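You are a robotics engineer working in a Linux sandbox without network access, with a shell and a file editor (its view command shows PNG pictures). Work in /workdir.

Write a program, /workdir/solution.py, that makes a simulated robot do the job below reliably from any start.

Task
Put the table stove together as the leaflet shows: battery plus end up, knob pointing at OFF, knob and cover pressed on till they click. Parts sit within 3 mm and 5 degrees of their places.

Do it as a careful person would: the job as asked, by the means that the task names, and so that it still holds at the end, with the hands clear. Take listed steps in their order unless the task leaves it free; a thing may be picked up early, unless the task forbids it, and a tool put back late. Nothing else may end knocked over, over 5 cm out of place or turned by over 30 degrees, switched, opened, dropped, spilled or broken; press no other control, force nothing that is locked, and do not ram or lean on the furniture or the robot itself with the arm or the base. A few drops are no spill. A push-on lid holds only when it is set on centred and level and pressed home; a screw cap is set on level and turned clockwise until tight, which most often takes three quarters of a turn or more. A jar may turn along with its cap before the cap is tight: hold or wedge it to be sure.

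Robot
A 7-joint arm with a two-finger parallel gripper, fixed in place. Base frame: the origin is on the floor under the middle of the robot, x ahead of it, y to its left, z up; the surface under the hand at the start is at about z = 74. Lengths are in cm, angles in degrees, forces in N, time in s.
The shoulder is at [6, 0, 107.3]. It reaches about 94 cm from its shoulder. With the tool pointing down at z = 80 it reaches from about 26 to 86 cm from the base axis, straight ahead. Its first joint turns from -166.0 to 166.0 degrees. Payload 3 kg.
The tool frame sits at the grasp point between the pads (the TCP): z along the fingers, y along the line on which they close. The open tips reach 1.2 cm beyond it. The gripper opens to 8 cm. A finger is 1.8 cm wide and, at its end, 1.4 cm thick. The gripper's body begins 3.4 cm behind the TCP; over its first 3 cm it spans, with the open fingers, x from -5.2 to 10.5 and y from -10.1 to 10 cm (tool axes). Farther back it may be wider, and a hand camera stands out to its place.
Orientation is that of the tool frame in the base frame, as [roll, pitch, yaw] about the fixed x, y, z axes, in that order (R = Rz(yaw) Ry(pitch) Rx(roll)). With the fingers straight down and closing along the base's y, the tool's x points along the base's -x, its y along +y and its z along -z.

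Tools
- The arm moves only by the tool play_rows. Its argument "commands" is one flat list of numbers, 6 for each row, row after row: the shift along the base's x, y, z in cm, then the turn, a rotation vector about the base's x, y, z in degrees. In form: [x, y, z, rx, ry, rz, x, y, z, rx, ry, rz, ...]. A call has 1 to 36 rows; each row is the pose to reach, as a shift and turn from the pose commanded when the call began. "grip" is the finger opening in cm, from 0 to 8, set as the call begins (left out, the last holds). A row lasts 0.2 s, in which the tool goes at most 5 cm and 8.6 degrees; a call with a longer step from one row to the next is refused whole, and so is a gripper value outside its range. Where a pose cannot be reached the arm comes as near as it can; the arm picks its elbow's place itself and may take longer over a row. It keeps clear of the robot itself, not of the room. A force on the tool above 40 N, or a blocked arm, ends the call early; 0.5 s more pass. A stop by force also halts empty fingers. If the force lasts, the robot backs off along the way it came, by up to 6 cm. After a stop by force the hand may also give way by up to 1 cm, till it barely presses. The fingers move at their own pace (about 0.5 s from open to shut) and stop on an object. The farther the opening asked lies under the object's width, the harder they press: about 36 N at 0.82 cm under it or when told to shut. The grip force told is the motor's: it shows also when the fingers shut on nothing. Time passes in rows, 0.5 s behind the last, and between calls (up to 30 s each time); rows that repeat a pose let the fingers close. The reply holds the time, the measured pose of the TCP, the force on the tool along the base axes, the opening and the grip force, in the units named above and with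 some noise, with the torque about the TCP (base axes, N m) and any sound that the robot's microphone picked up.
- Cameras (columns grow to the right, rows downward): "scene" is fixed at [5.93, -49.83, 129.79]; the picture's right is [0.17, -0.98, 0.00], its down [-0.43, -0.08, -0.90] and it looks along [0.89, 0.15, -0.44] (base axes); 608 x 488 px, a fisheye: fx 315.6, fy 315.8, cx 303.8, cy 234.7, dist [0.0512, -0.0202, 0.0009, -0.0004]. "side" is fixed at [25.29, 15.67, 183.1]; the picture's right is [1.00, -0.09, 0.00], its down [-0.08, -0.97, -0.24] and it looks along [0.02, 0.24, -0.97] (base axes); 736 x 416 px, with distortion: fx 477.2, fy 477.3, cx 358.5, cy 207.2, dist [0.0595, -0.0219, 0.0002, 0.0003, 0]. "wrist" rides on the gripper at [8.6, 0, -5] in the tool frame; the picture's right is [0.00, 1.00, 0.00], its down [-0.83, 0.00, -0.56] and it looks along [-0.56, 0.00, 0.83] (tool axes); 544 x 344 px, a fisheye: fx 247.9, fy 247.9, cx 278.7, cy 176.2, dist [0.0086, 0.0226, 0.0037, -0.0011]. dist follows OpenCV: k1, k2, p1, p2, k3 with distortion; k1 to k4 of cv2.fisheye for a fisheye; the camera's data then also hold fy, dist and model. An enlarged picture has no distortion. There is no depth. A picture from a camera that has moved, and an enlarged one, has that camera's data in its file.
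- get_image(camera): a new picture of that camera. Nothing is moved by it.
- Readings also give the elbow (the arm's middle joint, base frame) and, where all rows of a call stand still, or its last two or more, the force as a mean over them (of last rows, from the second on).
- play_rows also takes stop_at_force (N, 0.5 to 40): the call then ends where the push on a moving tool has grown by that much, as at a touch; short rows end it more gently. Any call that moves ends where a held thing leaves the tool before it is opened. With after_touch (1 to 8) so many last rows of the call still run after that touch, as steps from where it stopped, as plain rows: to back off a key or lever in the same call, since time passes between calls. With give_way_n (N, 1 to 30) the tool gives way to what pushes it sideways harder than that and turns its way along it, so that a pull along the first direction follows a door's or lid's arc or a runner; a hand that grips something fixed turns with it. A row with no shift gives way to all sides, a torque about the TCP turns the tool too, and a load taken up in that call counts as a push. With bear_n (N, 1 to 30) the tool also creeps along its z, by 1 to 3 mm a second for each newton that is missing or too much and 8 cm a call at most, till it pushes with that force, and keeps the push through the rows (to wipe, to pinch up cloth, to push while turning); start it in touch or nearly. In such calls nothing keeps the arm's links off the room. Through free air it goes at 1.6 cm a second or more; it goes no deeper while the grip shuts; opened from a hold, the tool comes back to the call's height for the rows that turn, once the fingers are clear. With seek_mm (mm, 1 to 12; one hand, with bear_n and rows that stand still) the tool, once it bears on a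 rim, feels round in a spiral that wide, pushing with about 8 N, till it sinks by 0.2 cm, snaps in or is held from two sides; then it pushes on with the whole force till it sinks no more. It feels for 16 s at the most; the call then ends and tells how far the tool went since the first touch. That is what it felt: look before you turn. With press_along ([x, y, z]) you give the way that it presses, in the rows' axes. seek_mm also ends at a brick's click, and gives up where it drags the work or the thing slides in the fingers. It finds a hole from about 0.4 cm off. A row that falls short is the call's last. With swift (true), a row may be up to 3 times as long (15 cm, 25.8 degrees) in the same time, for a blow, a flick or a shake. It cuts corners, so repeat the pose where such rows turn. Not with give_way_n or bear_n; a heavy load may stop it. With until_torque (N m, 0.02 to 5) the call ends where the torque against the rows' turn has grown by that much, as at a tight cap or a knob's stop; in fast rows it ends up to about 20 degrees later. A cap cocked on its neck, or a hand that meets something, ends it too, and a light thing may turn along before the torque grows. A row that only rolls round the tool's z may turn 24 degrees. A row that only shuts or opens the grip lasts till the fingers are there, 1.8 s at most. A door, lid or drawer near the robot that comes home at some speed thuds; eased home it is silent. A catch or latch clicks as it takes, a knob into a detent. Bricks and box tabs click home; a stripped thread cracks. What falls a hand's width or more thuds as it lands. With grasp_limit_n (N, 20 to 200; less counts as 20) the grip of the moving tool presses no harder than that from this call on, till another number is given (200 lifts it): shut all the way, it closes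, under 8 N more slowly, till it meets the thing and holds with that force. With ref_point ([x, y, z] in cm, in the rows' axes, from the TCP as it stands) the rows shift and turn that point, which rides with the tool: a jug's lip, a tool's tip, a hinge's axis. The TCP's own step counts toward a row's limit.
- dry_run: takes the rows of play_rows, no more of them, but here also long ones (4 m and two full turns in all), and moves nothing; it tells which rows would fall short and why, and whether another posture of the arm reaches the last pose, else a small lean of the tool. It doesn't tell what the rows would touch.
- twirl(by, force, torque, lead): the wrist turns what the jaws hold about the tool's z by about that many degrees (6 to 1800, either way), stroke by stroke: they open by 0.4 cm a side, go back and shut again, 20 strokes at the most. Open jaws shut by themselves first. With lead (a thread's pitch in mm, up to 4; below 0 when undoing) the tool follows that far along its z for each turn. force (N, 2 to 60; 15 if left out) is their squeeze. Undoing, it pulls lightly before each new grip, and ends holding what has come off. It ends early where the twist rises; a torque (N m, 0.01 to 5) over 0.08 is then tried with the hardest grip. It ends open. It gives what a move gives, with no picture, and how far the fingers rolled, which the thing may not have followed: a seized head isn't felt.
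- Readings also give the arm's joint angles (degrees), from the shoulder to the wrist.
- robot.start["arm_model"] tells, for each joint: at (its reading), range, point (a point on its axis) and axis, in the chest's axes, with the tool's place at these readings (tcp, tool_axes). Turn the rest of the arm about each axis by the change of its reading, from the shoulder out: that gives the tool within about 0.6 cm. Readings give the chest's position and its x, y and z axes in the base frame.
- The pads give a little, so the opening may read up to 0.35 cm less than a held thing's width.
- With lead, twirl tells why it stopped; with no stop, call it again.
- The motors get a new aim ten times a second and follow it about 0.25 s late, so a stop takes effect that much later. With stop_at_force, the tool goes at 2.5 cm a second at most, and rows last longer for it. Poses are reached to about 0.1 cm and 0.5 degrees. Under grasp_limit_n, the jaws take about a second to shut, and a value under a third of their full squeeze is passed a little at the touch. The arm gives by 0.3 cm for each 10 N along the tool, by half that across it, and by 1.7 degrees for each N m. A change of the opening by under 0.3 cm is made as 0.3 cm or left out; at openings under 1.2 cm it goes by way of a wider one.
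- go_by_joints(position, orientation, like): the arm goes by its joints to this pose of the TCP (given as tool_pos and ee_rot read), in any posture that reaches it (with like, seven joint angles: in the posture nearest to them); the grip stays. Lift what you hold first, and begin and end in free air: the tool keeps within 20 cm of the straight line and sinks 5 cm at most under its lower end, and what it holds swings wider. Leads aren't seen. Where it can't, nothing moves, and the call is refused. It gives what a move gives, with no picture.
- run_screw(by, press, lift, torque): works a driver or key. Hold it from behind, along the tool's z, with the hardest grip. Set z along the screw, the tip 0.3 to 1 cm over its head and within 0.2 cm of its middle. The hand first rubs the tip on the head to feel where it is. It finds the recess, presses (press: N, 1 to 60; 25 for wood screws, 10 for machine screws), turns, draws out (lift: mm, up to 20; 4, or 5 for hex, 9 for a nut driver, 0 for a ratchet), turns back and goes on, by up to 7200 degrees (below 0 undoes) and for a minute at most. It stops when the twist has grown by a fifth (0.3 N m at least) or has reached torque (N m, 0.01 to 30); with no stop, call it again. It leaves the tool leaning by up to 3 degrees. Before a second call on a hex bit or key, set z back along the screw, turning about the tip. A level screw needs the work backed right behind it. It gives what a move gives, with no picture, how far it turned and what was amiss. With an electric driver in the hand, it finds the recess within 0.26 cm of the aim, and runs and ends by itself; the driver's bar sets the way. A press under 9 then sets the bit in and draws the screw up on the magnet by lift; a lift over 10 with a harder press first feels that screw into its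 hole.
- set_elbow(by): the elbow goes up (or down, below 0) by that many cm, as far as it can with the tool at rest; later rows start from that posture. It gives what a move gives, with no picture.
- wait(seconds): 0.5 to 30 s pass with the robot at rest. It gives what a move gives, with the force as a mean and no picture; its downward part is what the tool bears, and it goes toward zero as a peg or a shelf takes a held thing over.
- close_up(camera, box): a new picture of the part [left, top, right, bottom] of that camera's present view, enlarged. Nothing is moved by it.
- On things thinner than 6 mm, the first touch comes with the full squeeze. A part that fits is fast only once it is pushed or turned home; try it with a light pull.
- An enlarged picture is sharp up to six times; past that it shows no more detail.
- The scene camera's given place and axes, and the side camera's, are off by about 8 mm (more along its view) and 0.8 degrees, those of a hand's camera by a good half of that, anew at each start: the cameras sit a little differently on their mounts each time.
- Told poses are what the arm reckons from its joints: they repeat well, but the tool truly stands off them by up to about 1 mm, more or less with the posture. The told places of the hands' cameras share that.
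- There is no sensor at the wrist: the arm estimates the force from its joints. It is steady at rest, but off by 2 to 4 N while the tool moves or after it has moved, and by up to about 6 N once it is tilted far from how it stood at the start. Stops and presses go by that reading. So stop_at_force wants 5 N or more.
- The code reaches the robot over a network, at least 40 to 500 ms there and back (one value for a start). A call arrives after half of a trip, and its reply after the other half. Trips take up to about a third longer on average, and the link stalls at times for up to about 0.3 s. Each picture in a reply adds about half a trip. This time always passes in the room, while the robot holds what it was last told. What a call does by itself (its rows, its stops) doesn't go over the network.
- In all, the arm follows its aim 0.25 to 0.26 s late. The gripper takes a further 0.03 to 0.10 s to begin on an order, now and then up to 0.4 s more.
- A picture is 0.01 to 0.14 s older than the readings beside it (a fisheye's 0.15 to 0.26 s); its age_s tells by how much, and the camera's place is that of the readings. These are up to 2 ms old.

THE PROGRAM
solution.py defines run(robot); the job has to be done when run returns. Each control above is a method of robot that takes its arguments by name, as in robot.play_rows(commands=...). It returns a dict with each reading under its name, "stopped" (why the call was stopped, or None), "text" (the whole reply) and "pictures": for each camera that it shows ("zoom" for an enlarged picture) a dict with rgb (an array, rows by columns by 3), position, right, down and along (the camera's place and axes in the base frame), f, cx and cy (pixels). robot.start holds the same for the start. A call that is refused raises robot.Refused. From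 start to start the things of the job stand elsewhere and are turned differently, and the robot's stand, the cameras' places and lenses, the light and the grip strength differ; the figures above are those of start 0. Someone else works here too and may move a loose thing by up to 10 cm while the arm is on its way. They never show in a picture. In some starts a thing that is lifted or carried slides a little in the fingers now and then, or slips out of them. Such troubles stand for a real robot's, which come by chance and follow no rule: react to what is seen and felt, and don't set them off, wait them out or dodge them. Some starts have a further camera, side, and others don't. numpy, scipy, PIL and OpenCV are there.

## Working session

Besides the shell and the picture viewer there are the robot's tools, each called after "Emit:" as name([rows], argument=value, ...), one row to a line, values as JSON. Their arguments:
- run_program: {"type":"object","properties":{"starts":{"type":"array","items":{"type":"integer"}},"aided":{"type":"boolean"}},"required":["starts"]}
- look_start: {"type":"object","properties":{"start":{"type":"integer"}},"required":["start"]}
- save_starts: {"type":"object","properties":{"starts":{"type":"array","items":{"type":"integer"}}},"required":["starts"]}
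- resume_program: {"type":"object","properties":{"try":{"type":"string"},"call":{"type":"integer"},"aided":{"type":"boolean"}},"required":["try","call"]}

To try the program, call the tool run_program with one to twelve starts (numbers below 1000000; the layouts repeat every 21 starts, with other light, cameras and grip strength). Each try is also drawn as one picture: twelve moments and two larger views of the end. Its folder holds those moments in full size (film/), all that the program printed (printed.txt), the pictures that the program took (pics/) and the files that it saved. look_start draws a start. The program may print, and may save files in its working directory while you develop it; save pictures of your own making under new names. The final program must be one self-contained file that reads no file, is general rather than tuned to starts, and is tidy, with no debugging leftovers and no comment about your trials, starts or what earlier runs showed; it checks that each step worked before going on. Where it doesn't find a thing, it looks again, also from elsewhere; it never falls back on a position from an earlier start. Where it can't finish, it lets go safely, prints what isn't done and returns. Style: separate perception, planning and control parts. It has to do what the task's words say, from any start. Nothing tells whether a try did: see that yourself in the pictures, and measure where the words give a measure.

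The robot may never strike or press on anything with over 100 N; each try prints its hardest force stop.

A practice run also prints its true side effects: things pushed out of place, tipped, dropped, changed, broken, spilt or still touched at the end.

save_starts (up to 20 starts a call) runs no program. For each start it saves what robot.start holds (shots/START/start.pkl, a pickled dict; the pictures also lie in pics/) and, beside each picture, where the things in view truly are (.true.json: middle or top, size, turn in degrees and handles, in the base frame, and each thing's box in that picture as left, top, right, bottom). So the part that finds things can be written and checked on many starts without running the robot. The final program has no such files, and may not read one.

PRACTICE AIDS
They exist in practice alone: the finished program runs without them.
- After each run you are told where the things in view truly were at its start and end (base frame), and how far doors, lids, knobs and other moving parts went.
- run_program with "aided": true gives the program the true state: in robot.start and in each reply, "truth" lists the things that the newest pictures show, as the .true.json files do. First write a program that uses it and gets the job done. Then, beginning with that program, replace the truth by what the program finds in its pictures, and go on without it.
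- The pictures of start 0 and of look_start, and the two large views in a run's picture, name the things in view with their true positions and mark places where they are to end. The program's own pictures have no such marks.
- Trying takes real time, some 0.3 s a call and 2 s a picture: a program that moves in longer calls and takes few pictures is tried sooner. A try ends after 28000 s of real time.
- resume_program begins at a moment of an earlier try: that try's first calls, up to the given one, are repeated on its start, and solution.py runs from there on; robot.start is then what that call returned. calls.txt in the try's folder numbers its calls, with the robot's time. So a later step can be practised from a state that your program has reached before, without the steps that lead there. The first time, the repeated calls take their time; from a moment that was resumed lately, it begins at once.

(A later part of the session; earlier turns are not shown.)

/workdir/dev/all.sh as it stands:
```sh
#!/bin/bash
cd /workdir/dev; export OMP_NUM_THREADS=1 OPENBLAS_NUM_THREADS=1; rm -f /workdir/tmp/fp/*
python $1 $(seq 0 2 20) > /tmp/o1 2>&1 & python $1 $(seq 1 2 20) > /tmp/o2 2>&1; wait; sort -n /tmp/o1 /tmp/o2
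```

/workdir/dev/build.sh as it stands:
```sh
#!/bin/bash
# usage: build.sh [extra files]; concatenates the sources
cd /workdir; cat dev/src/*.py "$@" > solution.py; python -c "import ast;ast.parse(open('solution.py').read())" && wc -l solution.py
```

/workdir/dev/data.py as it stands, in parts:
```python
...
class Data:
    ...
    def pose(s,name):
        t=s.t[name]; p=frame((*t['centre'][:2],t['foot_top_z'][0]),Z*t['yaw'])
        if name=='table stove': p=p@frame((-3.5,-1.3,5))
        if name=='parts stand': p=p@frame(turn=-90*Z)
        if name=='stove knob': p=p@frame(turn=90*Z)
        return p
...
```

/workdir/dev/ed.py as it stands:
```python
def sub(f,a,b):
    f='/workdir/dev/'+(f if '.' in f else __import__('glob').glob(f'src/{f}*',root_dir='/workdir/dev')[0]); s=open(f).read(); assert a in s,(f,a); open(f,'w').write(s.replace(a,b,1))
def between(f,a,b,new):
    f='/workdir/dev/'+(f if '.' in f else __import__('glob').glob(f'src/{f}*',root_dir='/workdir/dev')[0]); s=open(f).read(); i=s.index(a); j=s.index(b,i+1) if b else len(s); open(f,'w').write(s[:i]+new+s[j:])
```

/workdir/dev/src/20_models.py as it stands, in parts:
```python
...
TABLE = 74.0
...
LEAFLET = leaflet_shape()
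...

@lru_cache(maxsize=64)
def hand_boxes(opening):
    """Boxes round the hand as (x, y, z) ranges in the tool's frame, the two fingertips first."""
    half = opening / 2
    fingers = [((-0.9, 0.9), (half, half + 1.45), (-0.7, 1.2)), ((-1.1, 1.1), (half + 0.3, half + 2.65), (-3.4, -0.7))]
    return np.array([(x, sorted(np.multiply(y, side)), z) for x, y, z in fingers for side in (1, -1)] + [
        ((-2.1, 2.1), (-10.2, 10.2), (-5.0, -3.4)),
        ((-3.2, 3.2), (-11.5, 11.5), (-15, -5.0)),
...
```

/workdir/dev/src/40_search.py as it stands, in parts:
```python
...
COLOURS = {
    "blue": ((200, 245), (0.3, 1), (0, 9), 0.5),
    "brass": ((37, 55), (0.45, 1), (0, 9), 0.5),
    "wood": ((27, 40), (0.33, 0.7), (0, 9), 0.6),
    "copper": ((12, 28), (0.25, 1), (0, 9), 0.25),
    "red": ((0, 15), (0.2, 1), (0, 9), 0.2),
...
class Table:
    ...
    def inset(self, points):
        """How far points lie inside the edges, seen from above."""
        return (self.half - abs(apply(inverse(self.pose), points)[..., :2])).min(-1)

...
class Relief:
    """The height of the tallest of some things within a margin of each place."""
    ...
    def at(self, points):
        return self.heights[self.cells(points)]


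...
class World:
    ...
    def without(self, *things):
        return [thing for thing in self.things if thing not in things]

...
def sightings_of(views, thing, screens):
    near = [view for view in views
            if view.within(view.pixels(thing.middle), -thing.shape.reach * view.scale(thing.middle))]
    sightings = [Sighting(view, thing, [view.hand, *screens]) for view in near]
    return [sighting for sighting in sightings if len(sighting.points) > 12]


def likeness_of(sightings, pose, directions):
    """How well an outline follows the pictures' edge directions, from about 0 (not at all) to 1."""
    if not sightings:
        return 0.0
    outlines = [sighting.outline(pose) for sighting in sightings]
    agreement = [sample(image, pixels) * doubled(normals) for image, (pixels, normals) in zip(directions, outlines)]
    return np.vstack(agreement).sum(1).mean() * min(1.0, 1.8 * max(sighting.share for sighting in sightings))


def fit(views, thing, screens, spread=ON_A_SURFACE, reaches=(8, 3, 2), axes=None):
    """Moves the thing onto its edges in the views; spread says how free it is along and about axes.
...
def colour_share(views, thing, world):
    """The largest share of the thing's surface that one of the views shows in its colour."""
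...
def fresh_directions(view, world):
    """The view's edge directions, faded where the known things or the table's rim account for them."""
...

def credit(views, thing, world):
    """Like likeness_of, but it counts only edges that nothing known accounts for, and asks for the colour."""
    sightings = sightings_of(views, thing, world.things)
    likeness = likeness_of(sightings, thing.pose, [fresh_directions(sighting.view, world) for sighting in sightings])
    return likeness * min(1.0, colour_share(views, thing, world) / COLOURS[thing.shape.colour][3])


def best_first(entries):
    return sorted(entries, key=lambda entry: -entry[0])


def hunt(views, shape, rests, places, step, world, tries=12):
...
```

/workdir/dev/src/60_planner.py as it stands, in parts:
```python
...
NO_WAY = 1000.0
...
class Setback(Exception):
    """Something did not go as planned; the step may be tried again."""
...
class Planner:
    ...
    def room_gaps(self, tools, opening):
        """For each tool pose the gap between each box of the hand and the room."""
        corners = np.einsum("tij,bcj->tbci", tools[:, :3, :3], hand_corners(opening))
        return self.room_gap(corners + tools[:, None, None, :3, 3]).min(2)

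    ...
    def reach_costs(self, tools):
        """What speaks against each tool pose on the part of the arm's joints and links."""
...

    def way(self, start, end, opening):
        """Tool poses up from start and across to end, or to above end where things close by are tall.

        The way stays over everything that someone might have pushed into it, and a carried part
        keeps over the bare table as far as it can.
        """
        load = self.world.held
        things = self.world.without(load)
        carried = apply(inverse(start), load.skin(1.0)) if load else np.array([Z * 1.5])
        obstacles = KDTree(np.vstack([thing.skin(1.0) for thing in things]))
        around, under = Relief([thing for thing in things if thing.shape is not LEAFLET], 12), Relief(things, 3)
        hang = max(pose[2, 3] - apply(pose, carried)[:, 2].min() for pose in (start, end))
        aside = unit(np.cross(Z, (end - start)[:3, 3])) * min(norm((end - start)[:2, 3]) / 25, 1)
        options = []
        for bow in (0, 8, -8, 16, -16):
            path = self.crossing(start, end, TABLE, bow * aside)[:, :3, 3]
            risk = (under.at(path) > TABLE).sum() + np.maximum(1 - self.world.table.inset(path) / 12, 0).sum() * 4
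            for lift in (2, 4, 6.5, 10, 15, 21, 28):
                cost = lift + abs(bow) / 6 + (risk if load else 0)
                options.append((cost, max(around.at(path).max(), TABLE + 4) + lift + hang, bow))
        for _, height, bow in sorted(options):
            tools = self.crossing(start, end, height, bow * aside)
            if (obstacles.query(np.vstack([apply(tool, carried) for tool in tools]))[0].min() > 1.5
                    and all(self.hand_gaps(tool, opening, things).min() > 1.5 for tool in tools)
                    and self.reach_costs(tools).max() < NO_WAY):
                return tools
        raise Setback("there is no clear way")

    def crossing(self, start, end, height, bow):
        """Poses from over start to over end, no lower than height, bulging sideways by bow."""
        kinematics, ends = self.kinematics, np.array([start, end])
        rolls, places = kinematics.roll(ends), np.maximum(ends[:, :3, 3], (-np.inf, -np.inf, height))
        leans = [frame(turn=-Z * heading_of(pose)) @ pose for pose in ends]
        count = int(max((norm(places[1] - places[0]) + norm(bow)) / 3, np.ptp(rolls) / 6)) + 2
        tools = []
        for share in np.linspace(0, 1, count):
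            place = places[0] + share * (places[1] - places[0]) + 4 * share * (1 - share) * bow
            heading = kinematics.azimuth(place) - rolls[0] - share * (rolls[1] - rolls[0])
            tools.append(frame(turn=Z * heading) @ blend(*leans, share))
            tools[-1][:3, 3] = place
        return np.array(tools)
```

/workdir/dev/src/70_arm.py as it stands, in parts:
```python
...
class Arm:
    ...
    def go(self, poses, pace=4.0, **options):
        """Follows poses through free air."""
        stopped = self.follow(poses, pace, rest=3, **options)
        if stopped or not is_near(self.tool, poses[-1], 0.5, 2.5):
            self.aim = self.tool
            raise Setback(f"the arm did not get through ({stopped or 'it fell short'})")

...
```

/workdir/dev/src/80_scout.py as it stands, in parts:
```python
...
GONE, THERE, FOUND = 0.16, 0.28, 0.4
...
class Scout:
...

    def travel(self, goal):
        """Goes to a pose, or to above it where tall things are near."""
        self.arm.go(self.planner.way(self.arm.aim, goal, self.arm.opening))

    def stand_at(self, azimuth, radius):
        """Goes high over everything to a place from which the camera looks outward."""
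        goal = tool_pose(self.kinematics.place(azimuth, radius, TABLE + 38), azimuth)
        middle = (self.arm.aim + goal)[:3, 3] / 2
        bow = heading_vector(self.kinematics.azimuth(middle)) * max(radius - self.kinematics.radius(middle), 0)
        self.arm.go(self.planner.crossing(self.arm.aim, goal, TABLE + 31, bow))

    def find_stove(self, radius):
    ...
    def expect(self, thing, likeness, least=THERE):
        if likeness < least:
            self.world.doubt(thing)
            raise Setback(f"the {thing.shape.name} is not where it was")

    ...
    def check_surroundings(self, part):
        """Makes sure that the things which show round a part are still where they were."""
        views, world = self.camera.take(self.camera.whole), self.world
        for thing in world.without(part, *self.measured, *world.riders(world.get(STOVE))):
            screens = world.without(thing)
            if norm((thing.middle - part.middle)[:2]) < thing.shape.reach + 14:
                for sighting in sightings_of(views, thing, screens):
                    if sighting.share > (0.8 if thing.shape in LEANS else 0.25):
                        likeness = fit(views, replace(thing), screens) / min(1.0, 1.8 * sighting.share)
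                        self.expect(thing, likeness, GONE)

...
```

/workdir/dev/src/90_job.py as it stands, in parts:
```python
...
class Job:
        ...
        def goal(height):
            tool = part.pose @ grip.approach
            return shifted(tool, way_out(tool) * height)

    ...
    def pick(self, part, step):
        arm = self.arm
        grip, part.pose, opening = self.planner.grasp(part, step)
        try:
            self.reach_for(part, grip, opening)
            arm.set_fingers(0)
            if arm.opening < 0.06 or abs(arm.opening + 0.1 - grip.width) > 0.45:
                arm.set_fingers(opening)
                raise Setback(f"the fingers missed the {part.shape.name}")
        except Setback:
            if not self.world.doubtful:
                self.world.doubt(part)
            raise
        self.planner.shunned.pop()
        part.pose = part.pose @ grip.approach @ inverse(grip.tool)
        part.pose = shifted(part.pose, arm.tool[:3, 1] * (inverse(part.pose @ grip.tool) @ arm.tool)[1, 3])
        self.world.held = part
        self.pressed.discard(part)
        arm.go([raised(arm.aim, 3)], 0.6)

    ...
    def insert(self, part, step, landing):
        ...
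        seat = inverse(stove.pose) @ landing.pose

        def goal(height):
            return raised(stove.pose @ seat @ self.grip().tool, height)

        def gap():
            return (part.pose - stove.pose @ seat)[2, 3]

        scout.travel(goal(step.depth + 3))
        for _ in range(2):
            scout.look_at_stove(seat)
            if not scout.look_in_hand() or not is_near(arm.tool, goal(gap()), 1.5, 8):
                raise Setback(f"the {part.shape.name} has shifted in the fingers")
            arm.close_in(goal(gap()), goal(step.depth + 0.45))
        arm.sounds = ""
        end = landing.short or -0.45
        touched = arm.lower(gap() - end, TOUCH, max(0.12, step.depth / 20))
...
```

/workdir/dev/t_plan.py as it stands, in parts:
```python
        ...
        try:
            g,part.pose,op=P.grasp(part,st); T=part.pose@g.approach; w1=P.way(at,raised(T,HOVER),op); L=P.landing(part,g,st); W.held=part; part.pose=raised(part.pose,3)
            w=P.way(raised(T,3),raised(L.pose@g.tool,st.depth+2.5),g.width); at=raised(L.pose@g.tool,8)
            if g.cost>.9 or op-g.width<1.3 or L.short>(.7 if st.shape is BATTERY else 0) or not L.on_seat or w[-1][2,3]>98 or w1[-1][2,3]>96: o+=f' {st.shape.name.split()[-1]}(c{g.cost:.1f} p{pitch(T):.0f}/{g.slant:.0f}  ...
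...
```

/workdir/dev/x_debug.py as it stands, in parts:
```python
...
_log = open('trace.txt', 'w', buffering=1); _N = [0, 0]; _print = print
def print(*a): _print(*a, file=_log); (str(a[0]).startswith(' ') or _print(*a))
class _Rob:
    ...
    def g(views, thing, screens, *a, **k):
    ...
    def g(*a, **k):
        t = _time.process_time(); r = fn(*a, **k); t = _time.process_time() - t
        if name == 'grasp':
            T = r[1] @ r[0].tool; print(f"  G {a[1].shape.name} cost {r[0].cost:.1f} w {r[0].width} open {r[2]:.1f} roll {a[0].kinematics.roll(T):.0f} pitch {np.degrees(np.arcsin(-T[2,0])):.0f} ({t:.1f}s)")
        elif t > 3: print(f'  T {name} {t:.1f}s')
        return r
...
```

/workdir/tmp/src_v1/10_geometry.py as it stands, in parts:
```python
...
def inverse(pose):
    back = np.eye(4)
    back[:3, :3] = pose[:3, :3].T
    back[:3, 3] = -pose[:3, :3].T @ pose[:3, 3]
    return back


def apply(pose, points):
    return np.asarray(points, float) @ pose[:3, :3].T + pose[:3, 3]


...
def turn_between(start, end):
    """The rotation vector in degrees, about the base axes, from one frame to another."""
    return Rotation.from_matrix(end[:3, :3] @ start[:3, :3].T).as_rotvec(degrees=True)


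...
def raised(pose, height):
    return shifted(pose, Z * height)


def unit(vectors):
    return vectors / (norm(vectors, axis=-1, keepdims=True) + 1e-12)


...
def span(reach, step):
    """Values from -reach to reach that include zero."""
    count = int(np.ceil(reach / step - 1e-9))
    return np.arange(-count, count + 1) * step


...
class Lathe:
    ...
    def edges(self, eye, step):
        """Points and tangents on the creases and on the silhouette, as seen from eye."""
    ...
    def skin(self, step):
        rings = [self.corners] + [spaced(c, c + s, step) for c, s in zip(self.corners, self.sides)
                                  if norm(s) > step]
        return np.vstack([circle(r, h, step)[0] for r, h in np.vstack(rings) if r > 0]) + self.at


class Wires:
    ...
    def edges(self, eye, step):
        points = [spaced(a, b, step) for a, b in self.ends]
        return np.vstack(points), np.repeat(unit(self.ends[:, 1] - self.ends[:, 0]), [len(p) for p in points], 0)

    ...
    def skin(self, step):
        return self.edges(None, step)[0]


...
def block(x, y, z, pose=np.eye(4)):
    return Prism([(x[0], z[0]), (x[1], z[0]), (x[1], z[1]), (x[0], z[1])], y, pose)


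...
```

View /workdir/tmp/a.png

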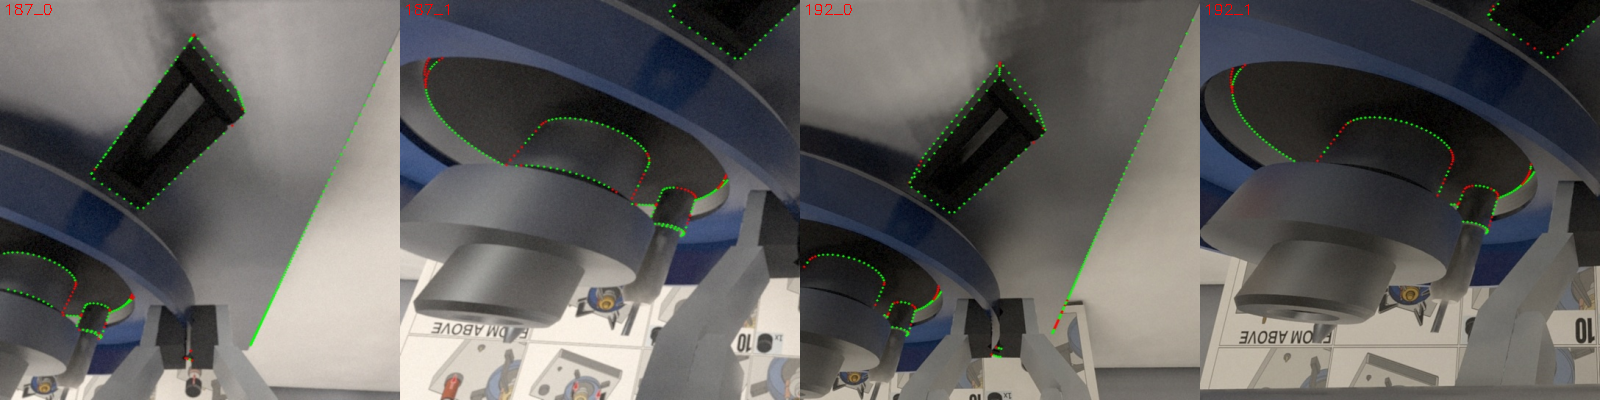

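```bash
cd /workdir/dev; cat > t.py <<'E'
from ed import *
sub('40',".sum(1).mean() * min(1.0, 1.8 * max(sighting.share for sighting in sightings))",".sum(1).mean()")
sub('40','''    if not sightings:
        return 0.0
    outlines =''','''    outlines =''')
between('40','def credit(','def best_first','''def credit(views, thing, world):
    """A thing's likeness to the edges that nothing known accounts for, less if it is hidden or lacks its colour."""
    sightings = sightings_of(views, thing, world.things)
    if not sightings:
        return 0.0
    likeness = likeness_of(sightings, thing.pose, [fresh_directions(sighting.view, world) for sighting in sightings])
    shown, tint = max(sighting.share for sighting in sightings), colour_share(views, thing, world)
    return likeness * min(1.0, 1.8 * shown) * min(1.0, tint / COLOURS[thing.shape.colour][3])


''')
sub('80','''                        likeness = fit(views, replace(thing), screens) / min(1.0, 1.8 * sighting.share)
                        self.expect(thing, likeness, GONE)''','''                        self.expect(thing, fit(views, replace(thing), screens), GONE)''')
between('60','    def way(self','    def crossing','''    def way(self, start, end, opening):
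        """Tool poses up from start and across to end, or to above end where things close by are tall.

        A part is carried low and away from the table's edges. The empty hand, which goes fast,
        stays over everything that someone might have pushed into its way.
        """
        load = self.world.held
        things = self.world.without(load)
        body = hand_skin(round(opening, 1))
        if load:
            body = np.vstack([body, apply(inverse(start), load.skin(0.6))])
        under = Relief(things, 2)
        around = Relief([thing for thing in things if thing.shape is not LEAFLET], 12)
        aside = unit(np.cross(Z, (end - start)[:3, 3])) * min(norm((end - start)[:2, 3]) / 25, 1)
        options = []
        for bow in span(20, 5):
            tools = self.crossing(start, end, TABLE, bow * aside)
            tools[:, 2, 3] = 0
            points = [apply(tool, body) for tool in tools]
            heights = np.array([(under.at(some) - some[:, 2]).max() for some in points])
            if not load or self.shunned:
                hang = np.array([-some[:, 2].min() for some in points])
                heights = np.maximum(heights, np.maximum(around.at(tools[:, :3, 3]), TABLE + 4) + hang)
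            heights = np.array([start[2, 3], *(heights + 1.5), end[2, 3]])
            heights = np.max([heights[:-2], heights[1:-1], heights[2:]], axis=0)
            tools[:, 2, 3] = np.minimum(np.maximum.accumulate(heights), np.maximum.accumulate(heights[::-1])[::-1])
            brink = np.maximum(1 - self.world.table.inset(tools[:, :3, 3]) / 15, 0).mean() if load else 0
            if self.room_gaps(tools, opening).min() > 0.2:
                options.append((-tools[:, 2, 3].mean() - abs(bow) / 8 - 12 * brink, tools))
        for _, tools in best_first(options):
            if self.reach_costs(tools).max() < NO_WAY:
                return tools
        raise Setback("there is no clear way")

''')
sub('60',"norm(bow)) / 3, np.ptp(rolls) / 6)) + 2","norm(bow)) / 2.5, np.ptp(rolls) / 6, norm(turn_between(*leans)) / 6)) + 2")
sub('20','''@lru_cache(maxsize=64)
def hand_shape''','''@lru_cache(maxsize=64)
def hand_skin(opening):
    return np.vstack([block(*box).skin(1.5) for box in hand_boxes(opening)])


@lru_cache(maxsize=64)
def hand_shape''')
between('80','    def travel(','    def stand_at','''    def travel(self, goal):
        """Goes to a pose, or to above it where tall things are near; a held part goes slowly."""
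        way = self.planner.way(self.arm.aim, goal, self.arm.opening)
        try:
            self.arm.go(way, **({"stop_at_force": 10} if self.world.held else {}))
        except Setback:
            if self.world.held:
                self.planner.shunned.append(self.arm.tool)
            raise

''')
sub('90','arm.go([raised(arm.aim, 3)], 0.6)','arm.go([raised(arm.aim, 1.8)], 0.5)')
sub('90','goal(step.depth + 3)','goal(step.depth + 1.8)')
sub('t_plan.py','raised(part.pose,3)','raised(part.pose,1.8)')
sub('t_plan.py','raised(T,3),raised(L.pose@g.tool,st.depth+2.5),g.width)','raised(T,1.8),raised(L.pose@g.tool,st.depth+1.8),g.width); (len(sys.argv)==2 and print(st.shape.name,(w[:,2,3]-T[2,3]).round().astype(int)))')
E
python t.py; python t_plan.py 0; ./all.sh t_plan.py | grep -v "^ *[0-9]* [0-9]*s$"
```

```text
igniter [5 6 6 6 6 6 6 6 7 8 8 8 8 9]
flame probe [2 2 2 3 3 4 4 4 4 6 7 8 8 8 8 9 9]
burner head [ 2  2  4  4  4  4  4  4  5  5  6  6  8  8 10 11 11 11]
drip pan [ 7  8  8 11 12 12 12 12 12 12]
flame ring [ 2  2  2  2  2  2  2  6  6  8  8 11 12 12 12 12]
centre cap [ 2  3  4  4  4  4  4  5  6  8  8  8  8  8  8 10 12 12 12 12]
support fin [3 3 3 3 3 3 3 6 6 6 7 7 8 8]
support fin [3 3 3 3 3 3 3 3 3 3 3 3 3 3 5 6 6 8 8 8]
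support fin [ 3  3  3  3  3  3  3  3  3  3  3  3  3  3  3  5  6  6  8 13 13 13 13 13 11  8]
support fin [3 3 3 3 3 3 3 3 3 3 3 3 3 6 6 7 7 7 7 7 7 7 7 7 7 7 8 8 8 8 8]
battery [ 2  2  2  2  2  2  2  2  2  2  2  2  2  2  2  4  5  7  7  7  7  7  9 14 14 14 14  9]
battery cover [4 4 4 4 4 7 8 9 9 9 9]
knob [2 3 4 4 4 6 7 9 9 9 9 9 9]
 0 20s
 1 ring(c1.2 p-30/0 play0.9 s0.0  h84/88) 18s
 3 cap(c0.4 p-10/0 play0.2 s0.0  h87/89) 21s
 5 probe(c4.8 p20/0 play0.9 s0.0  h87/88) 20s
 8 knob(c1.2 p-30/0 play0.9 s0.0  h84/84) 19s
 9 probe(c4.0 p-0/0 play0.9 s0.0  h88/88) 21s
13 probe(c4.8 p-20/0 play0.5 s0.0  h88/88) 20s
16 !!igniter: there is no room to take the igniter 26s
19 battery(c1.6 p-40/0 play0.9 s0.7  h88/88) 21s
```

```bash
cd /workdir/dev; cat > t.py <<'E'
from ed import *
sub('x_debug.py',"(str(a[0]).startswith(' ') or _print(*a))","(str(a[0]).startswith((' ', 'Trying')) or _print(*a))")
E
python t.py; ./build.sh dev/x_debug.py
cat > sm.sh <<'E'
#!/bin/bash
# summary of the setbacks and searches of a run
for d in /workdir/runs/$1_*; do echo "== $(basename $d)"; awk '/^ >/{n=$2} /^Trying|^Not|^The stove/{print n, substr($0,1,110)} /^  F|find_on_seat|find_base/{print substr($0,1,'${2:-120}')}' $d/trace.txt | sed 's/Trying again: //'; done
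E
chmod +x sm.sh
```

```text
2158 solution.py
```

Emit:
run_program(starts=[0,1,3,5,19], aided=true)

```text
start 0: the program ran to its end; ended at 1123 s after 588 calls; force stops 0; side effects: none; picture: runs/022_start0/film.png
truly, at the start (base frame, cm): table stove middle [31.5, 39.6, 77.5], turned -52.0 degrees; igniter middle [40.1, 20.7, 76.2], turned 52.0 degrees; flame probe middle [63.6, 33.1, 76.4], turned -123.0 degrees; burner head middle [5.0, 50.9, 76.3], turned 6.0 degrees; flame ring middle [4.3, 68.2, 74.7], turned 175.0 degrees; centre cap middle [51.3, 7.6, 75.2], turned -39.0 degrees; drip pan middle [18.7, 63.3, 75.0], turned -43.0 degrees; support fin middle [54.7, 29.9, 78.7], turned 45.0 degrees; support fin middle [58.3, 26.3, 78.7], turned 45.0 degrees; support fin middle [61.8, 22.8, 78.7], turned 45.0 degrees; support fin middle [65.4, 19.3, 78.7], turned 45.0 degrees; battery middle [15.5, 83.0, 77.1], turned -170.0 degrees; battery cover middle [45.3, 18.4, 75.4], turned 140.0 degrees; stove knob middle [40.2, 13.5, 75.4], turned -111.0 degrees; parts stand middle [58.2, 22.7, 75.2], turned -45.0 degrees; leaflet middle [63.8, 57.0, 87.3], turned -49.0 degrees
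truly, at the end (base frame, cm): table stove middle [31.5, 39.7, 77.5], turned -52.0 degrees; igniter middle [29.8, 45.0, 81.6], turned 14.0 degrees; flame probe middle [31.9, 42.3, 81.8], turned -176.0 degrees; burner head middle [28.3, 41.6, 81.7], turned -26.0 degrees; flame ring middle [28.3, 41.6, 83.4], turned 158.0 degrees; centre cap middle [28.3, 41.5, 84.1], turned -85.0 degrees; drip pan middle [28.3, 41.6, 80.0], turned -111.0 degrees; support fin middle [11.5, 66.1, 75.2], turned -157.0 degrees; support fin middle [58.3, 26.3, 78.7], turned 45.0 degrees; support fin middle [61.8, 22.8, 78.7], turned 45.0 degrees; support fin middle [65.4, 19.3, 78.7], turned 45.0 degrees; battery middle [15.5, 83.0, 77.1], turned -170.0 degrees; battery cover middle [45.1, 17.2, 75.4], turned 149.0 degrees; stove knob middle [40.2, 13.5, 75.4], turned -111.0 degrees
Not finished: the support fin could not be fitted. Not fitted: support fin, support fin, support fin, support fin, battery, battery cover, knob.
real 1422s cpu 257s

start 1: the program ran to its end; ended at 1165 s after 524 calls; force stops 0; side effects: none; picture: runs/022_start1/film.png
truly, at the start (base frame, cm): table stove middle [48.5, 54.1, 77.5], turned -46.0 degrees; igniter middle [70.2, 49.9, 76.2], turned 173.0 degrees; flame probe middle [73.6, 17.7, 76.4], turned 160.0 degrees; burner head middle [40.2, 37.6, 76.3], turned 137.0 degrees; flame ring middle [16.0, 85.2, 74.7], turned -103.0 degrees; centre cap middle [51.1, 28.5, 75.2], turned 14.0 degrees; drip pan middle [25.4, 73.8, 75.0], turned -126.0 degrees; support fin middle [68.3, 41.5, 78.7], turned 44.0 degrees; support fin middle [71.8, 37.9, 78.7], turned 44.0 degrees; support fin middle [75.2, 34.3, 78.7], turned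 44.0 degrees; support fin middle [78.7, 30.7, 78.7], turned 44.0 degrees; battery middle [8.1, 65.5, 77.1], turned -64.0 degrees; battery cover middle [64.7, 13.3, 75.4], turned 84.0 degrees; stove knob middle [54.1, 23.3, 75.4], turned -61.0 degrees
truly, at the end (base frame, cm): table stove middle [48.5, 54.1, 77.5], turned -46.0 degrees; igniter middle [46.3, 59.3, 81.6], turned 7.0 degrees; flame probe middle [48.8, 56.8, 81.8], turned 128.0 degrees; flame ring middle [45.1, 55.7, 83.4], turned 84.0 degrees; centre cap middle [45.1, 55.8, 84.0], turned 28.0 degrees; drip pan middle [45.2, 55.7, 80.0], turned -171.0 degrees; support fin middle [52.6, 55.5, 82.7], turned 0.0 degrees; support fin middle [45.2, 63.2, 82.7], turned 89.0 degrees; support fin middle [37.6, 55.8, 82.7], turned 179.0 degrees; support fin middle [45.0, 48.2, 82.7], turned -90.0 degrees; battery middle [8.1, 65.5, 77.1], turned -64.0 degrees; battery cover middle [64.7, 13.3, 75.4], turned 84.0 degrees; stove knob middle [54.1, 23.3, 75.4], turned -61.0 degrees
Not finished: the support fin could not be fitted. Not fitted: support fin, battery, battery cover, knob.
real 1507s cpu 409s

start 3: the program ran to its end; ended at 911 s after 284 calls; force stops 0; side effects: none; picture: runs/022_start3/film.png
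truly, at the start (base frame, cm): table stove middle [37.8, 38.4, 77.5], turned -52.0 degrees; igniter middle [62.4, 14.3, 77.2], turned -31.0 degrees; flame probe middle [50.3, 6.2, 76.4], turned -41.0 degrees; burner head middle [15.9, 46.0, 76.3], turned -41.0 degrees; flame ring middle [9.3, 51.2, 74.7], turned 116.0 degrees; centre cap middle [68.7, 32.4, 75.2], turned -122.0 degrees; drip pan middle [17.7, 65.0, 75.0], turned 152.0 degrees; support fin middle [57.2, 28.1, 78.7], turned 45.0 degrees; support fin middle [60.7, 24.6, 78.7], turned 45.0 degrees; support fin middle [64.3, 21.1, 78.7], turned 45.0 degrees; support fin middle [67.8, 17.5, 78.7], turned 45.0 degrees; battery middle [1.6, 69.5, 77.1], turned -173.0 degrees; battery cover middle [55.3, 4.2, 75.4], turned 131.0 degrees; stove knob middle [51.5, 13.0, 75.4], turned 119.0 degrees; parts stand middle [60.6, 20.9, 75.2], turned -45.0 degrees
truly, at the end (base frame, cm): table stove middle [37.8, 38.4, 77.5], turned -52.0 degrees; igniter middle [36.2, 43.8, 81.6], turned -8.0 degrees; flame probe middle [38.3, 41.0, 81.8], turned -63.0 degrees; burner head middle [34.6, 40.3, 81.7], turned -127.0 degrees; flame ring middle [34.7, 40.4, 83.4], turned 74.0 degrees; centre cap middle [63.3, 35.4, 75.2], turned -115.0 degrees; drip pan middle [34.7, 40.4, 80.0], turned 84.0 degrees; support fin middle [57.2, 28.1, 78.7], turned 45.0 degrees; support fin middle [60.7, 24.6, 78.7], turned 45.0 degrees; support fin middle [64.3, 21.1, 78.7], turned 45.0 degrees; support fin middle [67.8, 17.5, 78.7], turned 45.0 degrees; battery middle [1.6, 69.5, 77.1], turned -173.0 degrees; battery cover middle [55.3, 4.2, 75.4], turned 131.0 degrees; stove knob middle [51.5, 13.0, 75.4], turned 119.0 degrees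; leaflet middle [57.6, 57.8, 87.3], turned -46.0 degrees; parts stand middle [60.6, 20.9, 75.2], turned -45.0 degrees
Not finished: the centre cap could not be fitted. Not fitted: centre cap, support fin, support fin, support fin, support fin, battery, battery cover, knob.
real 1667s cpu 892s

start 5: the program ran to its end; ended at 1166 s after 557 calls; force stops 0; side effects: none; picture: runs/022_start5/film.png
truly, at the start (base frame, cm): table stove middle [46.9, 48.0, 77.5], turned -47.0 degrees; igniter middle [43.2, 29.2, 76.2], turned 3.0 degrees; flame probe middle [85.1, 29.9, 76.4], turned -88.0 degrees; burner head middle [20.1, 52.7, 76.3], turned -59.0 degrees; flame ring middle [8.0, 67.2, 74.7], turned -97.0 degrees; centre cap middle [65.3, 24.0, 76.2], turned -2.0 degrees; drip pan middle [29.1, 71.2, 75.0], turned 18.0 degrees; support fin middle [63.9, 36.5, 78.7], turned 52.0 degrees; support fin middle [67.8, 33.4, 78.7], turned 52.0 degrees; support fin middle [71.7, 30.3, 78.7], turned 52.0 degrees; support fin middle [75.6, 27.2, 78.7], turned 52.0 degrees; battery middle [31.3, 40.1, 77.1], turned -163.0 degrees; battery cover middle [67.2, 8.2, 75.4], turned -31.0 degrees; stove knob middle [51.6, 21.7, 75.4], turned 34.0 degrees
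truly, at the end (base frame, cm): table stove middle [46.9, 48.0, 77.5], turned -47.0 degrees; igniter middle [44.8, 53.3, 81.6], turned 32.0 degrees; flame probe middle [47.2, 50.6, 81.8], turned 1.0 degrees; burner head middle [43.6, 49.6, 81.7], turned -104.0 degrees; flame ring middle [43.5, 49.6, 83.4], turned -113.0 degrees; centre cap middle [43.6, 49.6, 84.1], turned 14.0 degrees; drip pan middle [43.7, 49.7, 80.0], turned -29.0 degrees; support fin middle [51.1, 49.4, 82.7], turned -1.0 degrees; support fin middle [44.0, 57.2, 82.7], turned 88.0 degrees; support fin middle [36.1, 49.9, 82.7], turned 178.0 degrees; support fin middle [42.7, 52.6, 79.7], turned 103.0 degrees; battery middle [31.3, 40.1, 77.1], turned -163.0 degrees; battery cover middle [67.2, 8.2, 75.4], turned -31.0 degrees; stove knob middle [51.6, 21.7, 75.4], turned 34.0 degrees; leaflet middle [74.6, 60.4, 87.3], turned -57.0 degrees
Not finished: the support fin could not be fitted. Not fitted: support fin, battery, battery cover, knob.
real 1397s cpu 128s

start 19: the program ran to its end; ended at 1222 s after 518 calls; force stops 0; side effects: none; picture: runs/022_start19/film.png
truly, at the start (base frame, cm): table stove middle [43.7, 43.9, 77.5], turned -32.0 degrees; igniter middle [77.3, 38.0, 76.2], turned 92.0 degrees; flame probe middle [83.4, 18.2, 76.4], turned 11.0 degrees; burner head middle [8.9, 75.7, 76.3], turned -121.0 degrees; flame ring middle [10.7, 61.1, 74.7], turned 127.0 degrees; centre cap middle [73.5, 39.5, 75.2], turned -138.0 degrees; drip pan middle [27.7, 68.5, 75.0], turned -33.0 degrees; support fin middle [65.2, 34.8, 78.7], turned 45.0 degrees; support fin middle [68.7, 31.3, 78.7], turned 45.0 degrees; support fin middle [72.3, 27.7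, 78.7], turned 45.0 degrees; support fin middle [75.8, 24.2, 78.7], turned 45.0 degrees; battery middle [25.3, 86.6, 77.1], turned -77.0 degrees; battery cover middle [63.9, 15.1, 75.4], turned 64.0 degrees; stove knob middle [53.4, 22.6, 75.4], turned -144.0 degrees
truly, at the end (base frame, cm): table stove middle [43.7, 43.9, 77.5], turned -32.0 degrees; igniter middle [40.4, 48.4, 81.6], turned -45.0 degrees; flame probe middle [43.3, 46.6, 81.8], turned -82.0 degrees; burner head middle [40.0, 44.7, 81.7], turned -156.0 degrees; flame ring middle [40.0, 44.7, 83.4], turned 108.0 degrees; centre cap middle [40.0, 44.7, 84.0], turned 84.0 degrees; drip pan middle [40.1, 44.8, 80.0], turned -78.0 degrees; support fin middle [47.4, 46.3, 82.7], turned 14.0 degrees; support fin middle [38.4, 52.1, 82.7], turned 103.0 degrees; support fin middle [32.7, 43.0, 82.7], turned -167.0 degrees; support fin middle [75.8, 24.2, 78.7], turned 45.0 degrees; battery middle [25.3, 86.6, 77.1], turned -77.0 degrees; battery cover middle [63.9, 15.1, 75.4], turned 64.0 degrees; stove knob middle [53.4, 22.6, 75.4], turned -144.0 degrees
Not finished: the support fin could not be fitted. Not fitted: support fin, support fin, battery, battery cover, knob.
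real 1478s cpu 303s
```

```bash
cd /workdir/dev; ./sm.sh 022
```

```text
== 022_start0
228 the centre cap slipped out of the fingers.
  F 237 centre cap 3s 0.81 [42.8 21.  75.2] 180; 0.76 [42.8 20.9 75.4] 178; 0.59 [43.2 20.5 75.2] 0; 0.59 [42.5 21.5 75.
  F 245 centre cap 6s 0.55 [42.8 21.  75.2] 180; 0.54 [42.7 21.  75.2] 179; 0.54 [42.7 21.  75.2] 178; 0.54 [42.7 21.  7
248 the battery cover is not where it was.
  F 265 battery cover 3s 0.91 [45.3 17.1 75.5] 0; 0.82 [45.3 17.1 75.5] 0; 0.66 [45.3 17.1 75.4] 180; 0.59 [45.3 17.1 75
  F 271 battery cover 2s 0.78 [45.3 17.1 75.5] 0; 0.71 [45.3 17.1 75.5] 0; 0.71 [45.3 17.1 75.5] 0; 0.71 [45.3 17.1 75.5
292 the centre cap slipped out of the fingers.
  F 305 centre cap 1s 0.90 [ 5.1 66.4 75.2] 0; 0.81 [ 5.2 66.4 75.2] 0; 0.74 [ 5.1 66.7 75.4] 39; 0.74 [ 4.9 66.5 75.4] 
  F 311 centre cap 2s 0.82 [ 5.2 66.4 75.2] 0; 0.74 [ 5.2 66.4 75.2] 2; 0.73 [ 5.2 66.4 75.2] 1; 0.73 [ 5.2 66.4 75.2] 2
  L 355 find_on_seat centre cap 0.77 [ 0.06 -0.01 -0.27] [-2.6 -1.6 -0.4] err [ 0.02 -0.05  0.02] yaw -71.0 tilt 2 3.0
  L 355 find_on_seat centre cap 0.83 [ 0.01 -0.06  0.03] [1.7 0.5 1.4] err [ 0.03 -0.06  0.  ] yaw -71.0 tilt 2 1.3
  L 398 find_on_seat centre cap 0.71 [ 0.12 -0.   -0.65] [0.6 2.9 0.1] err [ 0.01 -0.15 -0.  ] yaw -69.0 tilt 2 3.0
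  L 398 find_on_seat centre cap 0.74 [-0.05 -0.05  0.01] [ 1.2 -0.9 -0.1] err [ 0.04 -0.13 -0.02] yaw -69.0 tilt 2 2.8
  L 448 find_on_seat centre cap 0.81 [ 0.05 -0.02 -0.09] [-2.  -2.7 -0.4] err [ 0.   -0.09 -0.04] yaw -85.0 tilt 2 3.4
  L 448 find_on_seat centre cap 0.85 [ 0.04 -0.02  0.  ] [ 0.6  1.  -0.4] err [ 0.   -0.11 -0.04] yaw -85.0 tilt 2 2.2
  L 493 find_on_seat support fin 0.47 [ 0.01  0.01 -0.08] [ 1.2 -2.5  0.6] err [-0.02  0.02 -0.09] yaw -6.0 tilt 0 0.0
  L 493 find_on_seat support fin 0.48 [ 0.01  0.05 -0.02] [-0.5  0.1 -0.3] err [-0.04  0.02 -0.04] yaw -6.0 tilt 0 0.0
508 the arm did not get through (it fell short).
512 the arm did not get through (it fell short).
524 the stove is not where it was.
  L 536 find_base stove 0.72 [ 0.    0.01 -0.01] [ 0.  0. -0.] err [ 0.03 -0.08  0.02] yaw -52.0 tilt 0 0.0
539 the stove is not where it was.
  L 550 find_base stove 0.78 [ 0.   -0.   -0.01] [0. 0. 0.] err [ 0.02 -0.07  0.02] yaw -52.0 tilt 0 0.0
548 there is no clear way.
553 there is no clear way.
556 there is no clear way.
559 there is no clear way.
562 there is no clear way.
565 there is no clear way.
568 there is no clear way.
571 there is no clear way.
574 there is no clear way.
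577 Not finished: the support fin could not be fitted. Not fitted: support fin, support fin, support fin, support 
== 022_start1
  L 413 find_on_seat support fin 0.27 [ 0.05  0.01 -0.29] [ 0.5 -0.2 -0.2] err [-0.04 -0.37  0.1 ] yaw -90.0 tilt 0 13.2
  L 413 find_on_seat support fin 0.26 [-0.07  0.04  0.02] [-0.3 -0.2 -0.5] err [-0.03 -0.32  0.08] yaw -90.0 tilt 0 13.1
  F 419 support fin 64s 0.56 [33.  53.2 76. ] 50; 0.54 [34.9 50.9 77.1] 41; 0.46 [33.9 50.6 79.8] 162; 0.46 [41.  43.4 8
  F 425 support fin 14s 0.25 [35.2 53.4 79.5] 95; 0.22 [34.9 53.4 79.3] 90; 0.21 [34.4 54.  79.3] 90; 0.19 [34.3 54.1 79
  F 431 support fin 6s 0.35 [32.3 52.7 79. ] 99; 0.29 [34.7 50.6 78.1] 74; 0.24 [35.3 50.9 77. ] 44; 0.21 [36.1 53.1 78.
  F 437 support fin 7s 0.33 [33.5 51.4 79.3] 114; 0.32 [33.4 51.9 79.4] 71; 0.30 [33.6 51.6 78.9] 90; 0.28 [32.5 52.6 79
  F 447 support fin 8s 0.40 [38.7 44.4 78.8] 148; 0.29 [42.9 41.3 74.3] 90; 0.29 [42.8 41.3 74.3] 90; 0.19 [41.4 42.5 74
462 the fingers missed the support fin.
  F 471 support fin 47s 0.26 [47.1 47.9 79.3] 90; 0.26 [32.5 51.  77.9] 76; 0.26 [35.6 52.2 79.5] 90; 0.26 [35.7 52.3 79
  F 479 support fin 8s 0.32 [45.2 48.4 82.9] 87; 0.30 [44.6 48.1 87.1] 93; 0.28 [44.9 46.6 83.2] 101; 0.27 [45.  47.1 86
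  F 485 support fin 7s 0.29 [34.1 50.8 77.1] 90; 0.20 [32.4 52.6 78.3] 166; 0.17 [32.8 51.3 77.8] 79; 0.10 [31.8 51.  74
  F 493 support fin 8s 0.38 [32.7 52.2 78.9] 98; 0.25 [33.  51.7 79.2] 148; 0.24 [33.6 51.5 78.2] 106; 0.23 [33.4 50.1 8
  F 499 support fin 10s 0.36 [41.4 42.8 78.4] 154; 0.31 [42.3 41.9 78.5] 156; 0.24 [41.9 42.6 74.3] 90; 0.22 [41.7 43.3 
  F 505 support fin 43s 0.46 [34.7 50.6 77.9] 34; 0.44 [44.  39.5 81.8] 79; 0.43 [34.  50.3 80.2] 163; 0.41 [34.8 54.9 7
  F 511 support fin 5s 0.42 [32.8 52.3 78.1] 165; 0.32 [35.  50.9 77.5] 35; 0.32 [32.8 51.9 79.9] 97; 0.19 [34.1 51.8 78
509 there is no room to take the support fin.
512 there is no room to take the support fin.
513 there is no room to take the support fin.
514 there is no room to take the support fin.
515 there is no room to take the support fin.
516 there is no room to take the support fin.
517 there is no room to take the support fin.
518 there is no room to take the support fin.
519 there is no room to take the support fin.
520 there is no room to take the support fin.
521 there is no room to take the support fin.
522 there is no room to take the support fin.
523 Not finished: the support fin could not be fitted. Not fitted: support fin, battery, battery cover, knob.
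== 022_start19
  L 266 find_on_seat centre cap 0.70 [ 0.11  0.   -0.59] [ 0.6 -0.2  0.1] err [-0.07  0.03  0.03] yaw 85.0 tilt 0 0.7
  L 266 find_on_seat centre cap 0.71 [ 0.   -0.01  0.  ] [ 0.3  0.1 -0.1] err [-0.07  0.03  0.03] yaw 85.0 tilt 0 1.0
  L 414 find_on_seat support fin 0.27 [-0.23 -0.03  1.18] [3.2 9.3 1.7] err [ 0.13  0.42 -1.76] yaw -167.0 tilt 0 27.8
  L 414 find_on_seat support fin 0.29 [0.02 0.07 0.04] [-0.7  0.6 -0.5] err [ 0.1   0.45 -1.83] yaw -167.0 tilt 0 27.9
  F 421 support fin 53s 0.76 [35.7 34.4 78. ] 86; 0.69 [36.5 33.2 80.7] 87; 0.59 [32.7 35.8 81.2] 7; 0.53 [34.3 34.9 80.
  F 429 support fin 9s 0.38 [35.2 34.4 79.5] 90; 0.26 [35.8 33.2 78.7] 156; 0.20 [34.  36.  77.4] 70; 0.19 [34.7 35.2 80
  F 435 support fin 7s 0.41 [38.6 32.4 79.1] 88; 0.38 [36.5 33.6 79.5] 101; 0.23 [37.3 31.8 80. ] 156; 0.13 [36.3 32.  8
442 the arm did not get through (stopped in row 20: the force on the tool changed by as much as was 
  F 451 support fin 50s 0.38 [42.9 29.4 76.6] 40; 0.32 [42.8 28.2 79.6] 157; 0.32 [37.9 32.2 80. ] 71; 0.29 [33.7 34.7 8
  F 460 support fin 7s 0.37 [44.4 28.8 79. ] 90; 0.36 [43.  29.8 76.2] 44; 0.36 [43.4 29.5 78. ] 114; 0.33 [42.1 30.3 79
  F 466 support fin 7s 0.45 [44.5 27.9 79.8] 81; 0.43 [44.4 27.8 80.2] 82; 0.27 [42.9 28.4 79.3] 156; 0.23 [42.4 30.  78
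469 the support fin is not where it was.
  F 482 support fin 36s 0.47 [35.  34.5 79.9] 97; 0.33 [33.6 39.5 79.2] 91; 0.32 [33.3 39.7 79.3] 90; 0.25 [37.8 36.9 79
  F 488 support fin 4s 0.34 [35.2 34.4 80.2] 91; 0.32 [36.1 33.  78.8] 157; 0.27 [33.1 36.4 78.9] 73; 0.24 [34.1 36.  77
  F 494 support fin 6s 0.27 [30.9 37.3 78.3] 51; 0.25 [31.8 36.4 79.2] 73; 0.24 [30.6 36.4 80.8] 103; 0.21 [31.4 37.  78
  F 500 support fin 5s 0.32 [37.7 36.9 78.6] 90; 0.30 [36.2 34.  78.3] 67; 0.27 [35.  35.  77.8] 47; 0.25 [36.1 34.5 77.
  F 506 support fin 7s 0.44 [43.7 29.1 79.2] 135; 0.38 [41.1 29.1 82.2] 157; 0.27 [41.7 29.5 80.8] 152; 0.26 [42.7 29.7 
504 there is no room to take the support fin.
507 there is no room to take the support fin.
508 there is no room to take the support fin.
509 there is no room to take the support fin.
510 there is no room to take the support fin.
511 there is no room to take the support fin.
512 there is no room to take the support fin.
513 there is no room to take the support fin.
514 there is no room to take the support fin.
515 there is no room to take the support fin.
516 there is no room to take the support fin.
517 Not finished: the support fin could not be fitted. Not fitted: support fin, support fin, battery, battery cove
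== 022_start3
188 the flame ring is not where it was.
  F 197 flame ring 1s 0.88 [10.5 58.5 74.7] 0; 0.80 [10.4 58.5 74.7] 1; 0.76 [10.4 58.4 74.6] 180; 0.52 [10.4 58.5 75. ]
  F 203 flame ring 2s 0.89 [10.4 58.5 74.6] 0; 0.79 [10.4 58.5 74.7] 0; 0.79 [10.4 58.5 74.7] 0; 0.79 [10.4 58.5 74.7] 0
251 the centre cap slipped out of the fingers.
  F 263 centre cap 2s 0.83 [63.3 35.5 75.2] 180; 0.76 [63.3 35.5 75.2] 178; 0.75 [63.3 35.5 75.2] 178; 0.67 [63.7 35.1 7
  F 270 centre cap 3s 0.78 [63.3 35.5 75.1] 180; 0.51 [63.3 35.5 75.2] 180; 0.51 [63.3 35.5 75.2] 180; 0.51 [63.3 35.5 7
268 there is no room to take the centre cap.
271 there is no room to take the centre cap.
272 there is no room to take the centre cap.
273 there is no room to take the centre cap.
274 there is no room to take the centre cap.
275 there is no room to take the centre cap.
276 there is no room to take the centre cap.
277 there is no room to take the centre cap.
278 there is no room to take the centre cap.
279 there is no room to take the centre cap.
280 there is no room to take the centre cap.
281 there is no room to take the centre cap.
282 there is no room to take the centre cap.
283 Not finished: the centre cap could not be fitted. Not fitted: centre cap, support fin, support fin, support fi
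== 022_start5
196 the flame ring is not where it was.
  F 207 flame ring 1s 0.91 [13.5 62.  74.7] 0; 0.82 [13.5 62.  74.7] 1; 0.76 [13.4 61.9 74.6] 180; 0.56 [13.5 62.  75. ]
  F 215 flame ring 2s 0.79 [13.5 62.  74.6] 0; 0.54 [13.5 62.  74.7] 1; 0.53 [13.5 62.  74.7] 1; 0.53 [13.5 62.  74.7] 1
309 the support fin did not find its seat.
452 the support fin did not find its seat.
456 the stove is not where it was.
  L 466 find_base stove 0.68 [ 0.02 -0.    0.01] [-0.  0.  0.] err [0.05 0.04 0.  ] yaw -47.0 tilt 0 0.0
469 the stove is not where it was.
  L 479 find_base stove 0.65 [ 0.   -0.01 -0.  ] [-0.  0. -0.] err [ 0.04 -0.03  0.  ] yaw -47.0 tilt 0 0.0
483 the stove is not where it was.
  L 500 find_base stove 0.63 [0. 0. 0.] [ 0.  0. -0.] err [ 0.1  -0.01 -0.  ] yaw -47.0 tilt 0 0.0
505 the stove is not where it was.
  L 517 find_base stove 0.60 [-0.    0.01 -0.  ] [-0.  0. -0.] err [ 0.07 -0.05  0.01] yaw -47.0 tilt 0 0.0
515 there is no clear way.
520 there is no clear way.
523 there is no clear way.
526 there is no clear way.
529 there is no clear way.
532 there is no clear way.
535 there is no clear way.
538 there is no clear way.
541 there is no clear way.
546 Not finished: the support fin could not be fitted. Not fitted: support fin, battery, battery cover, knob.
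```

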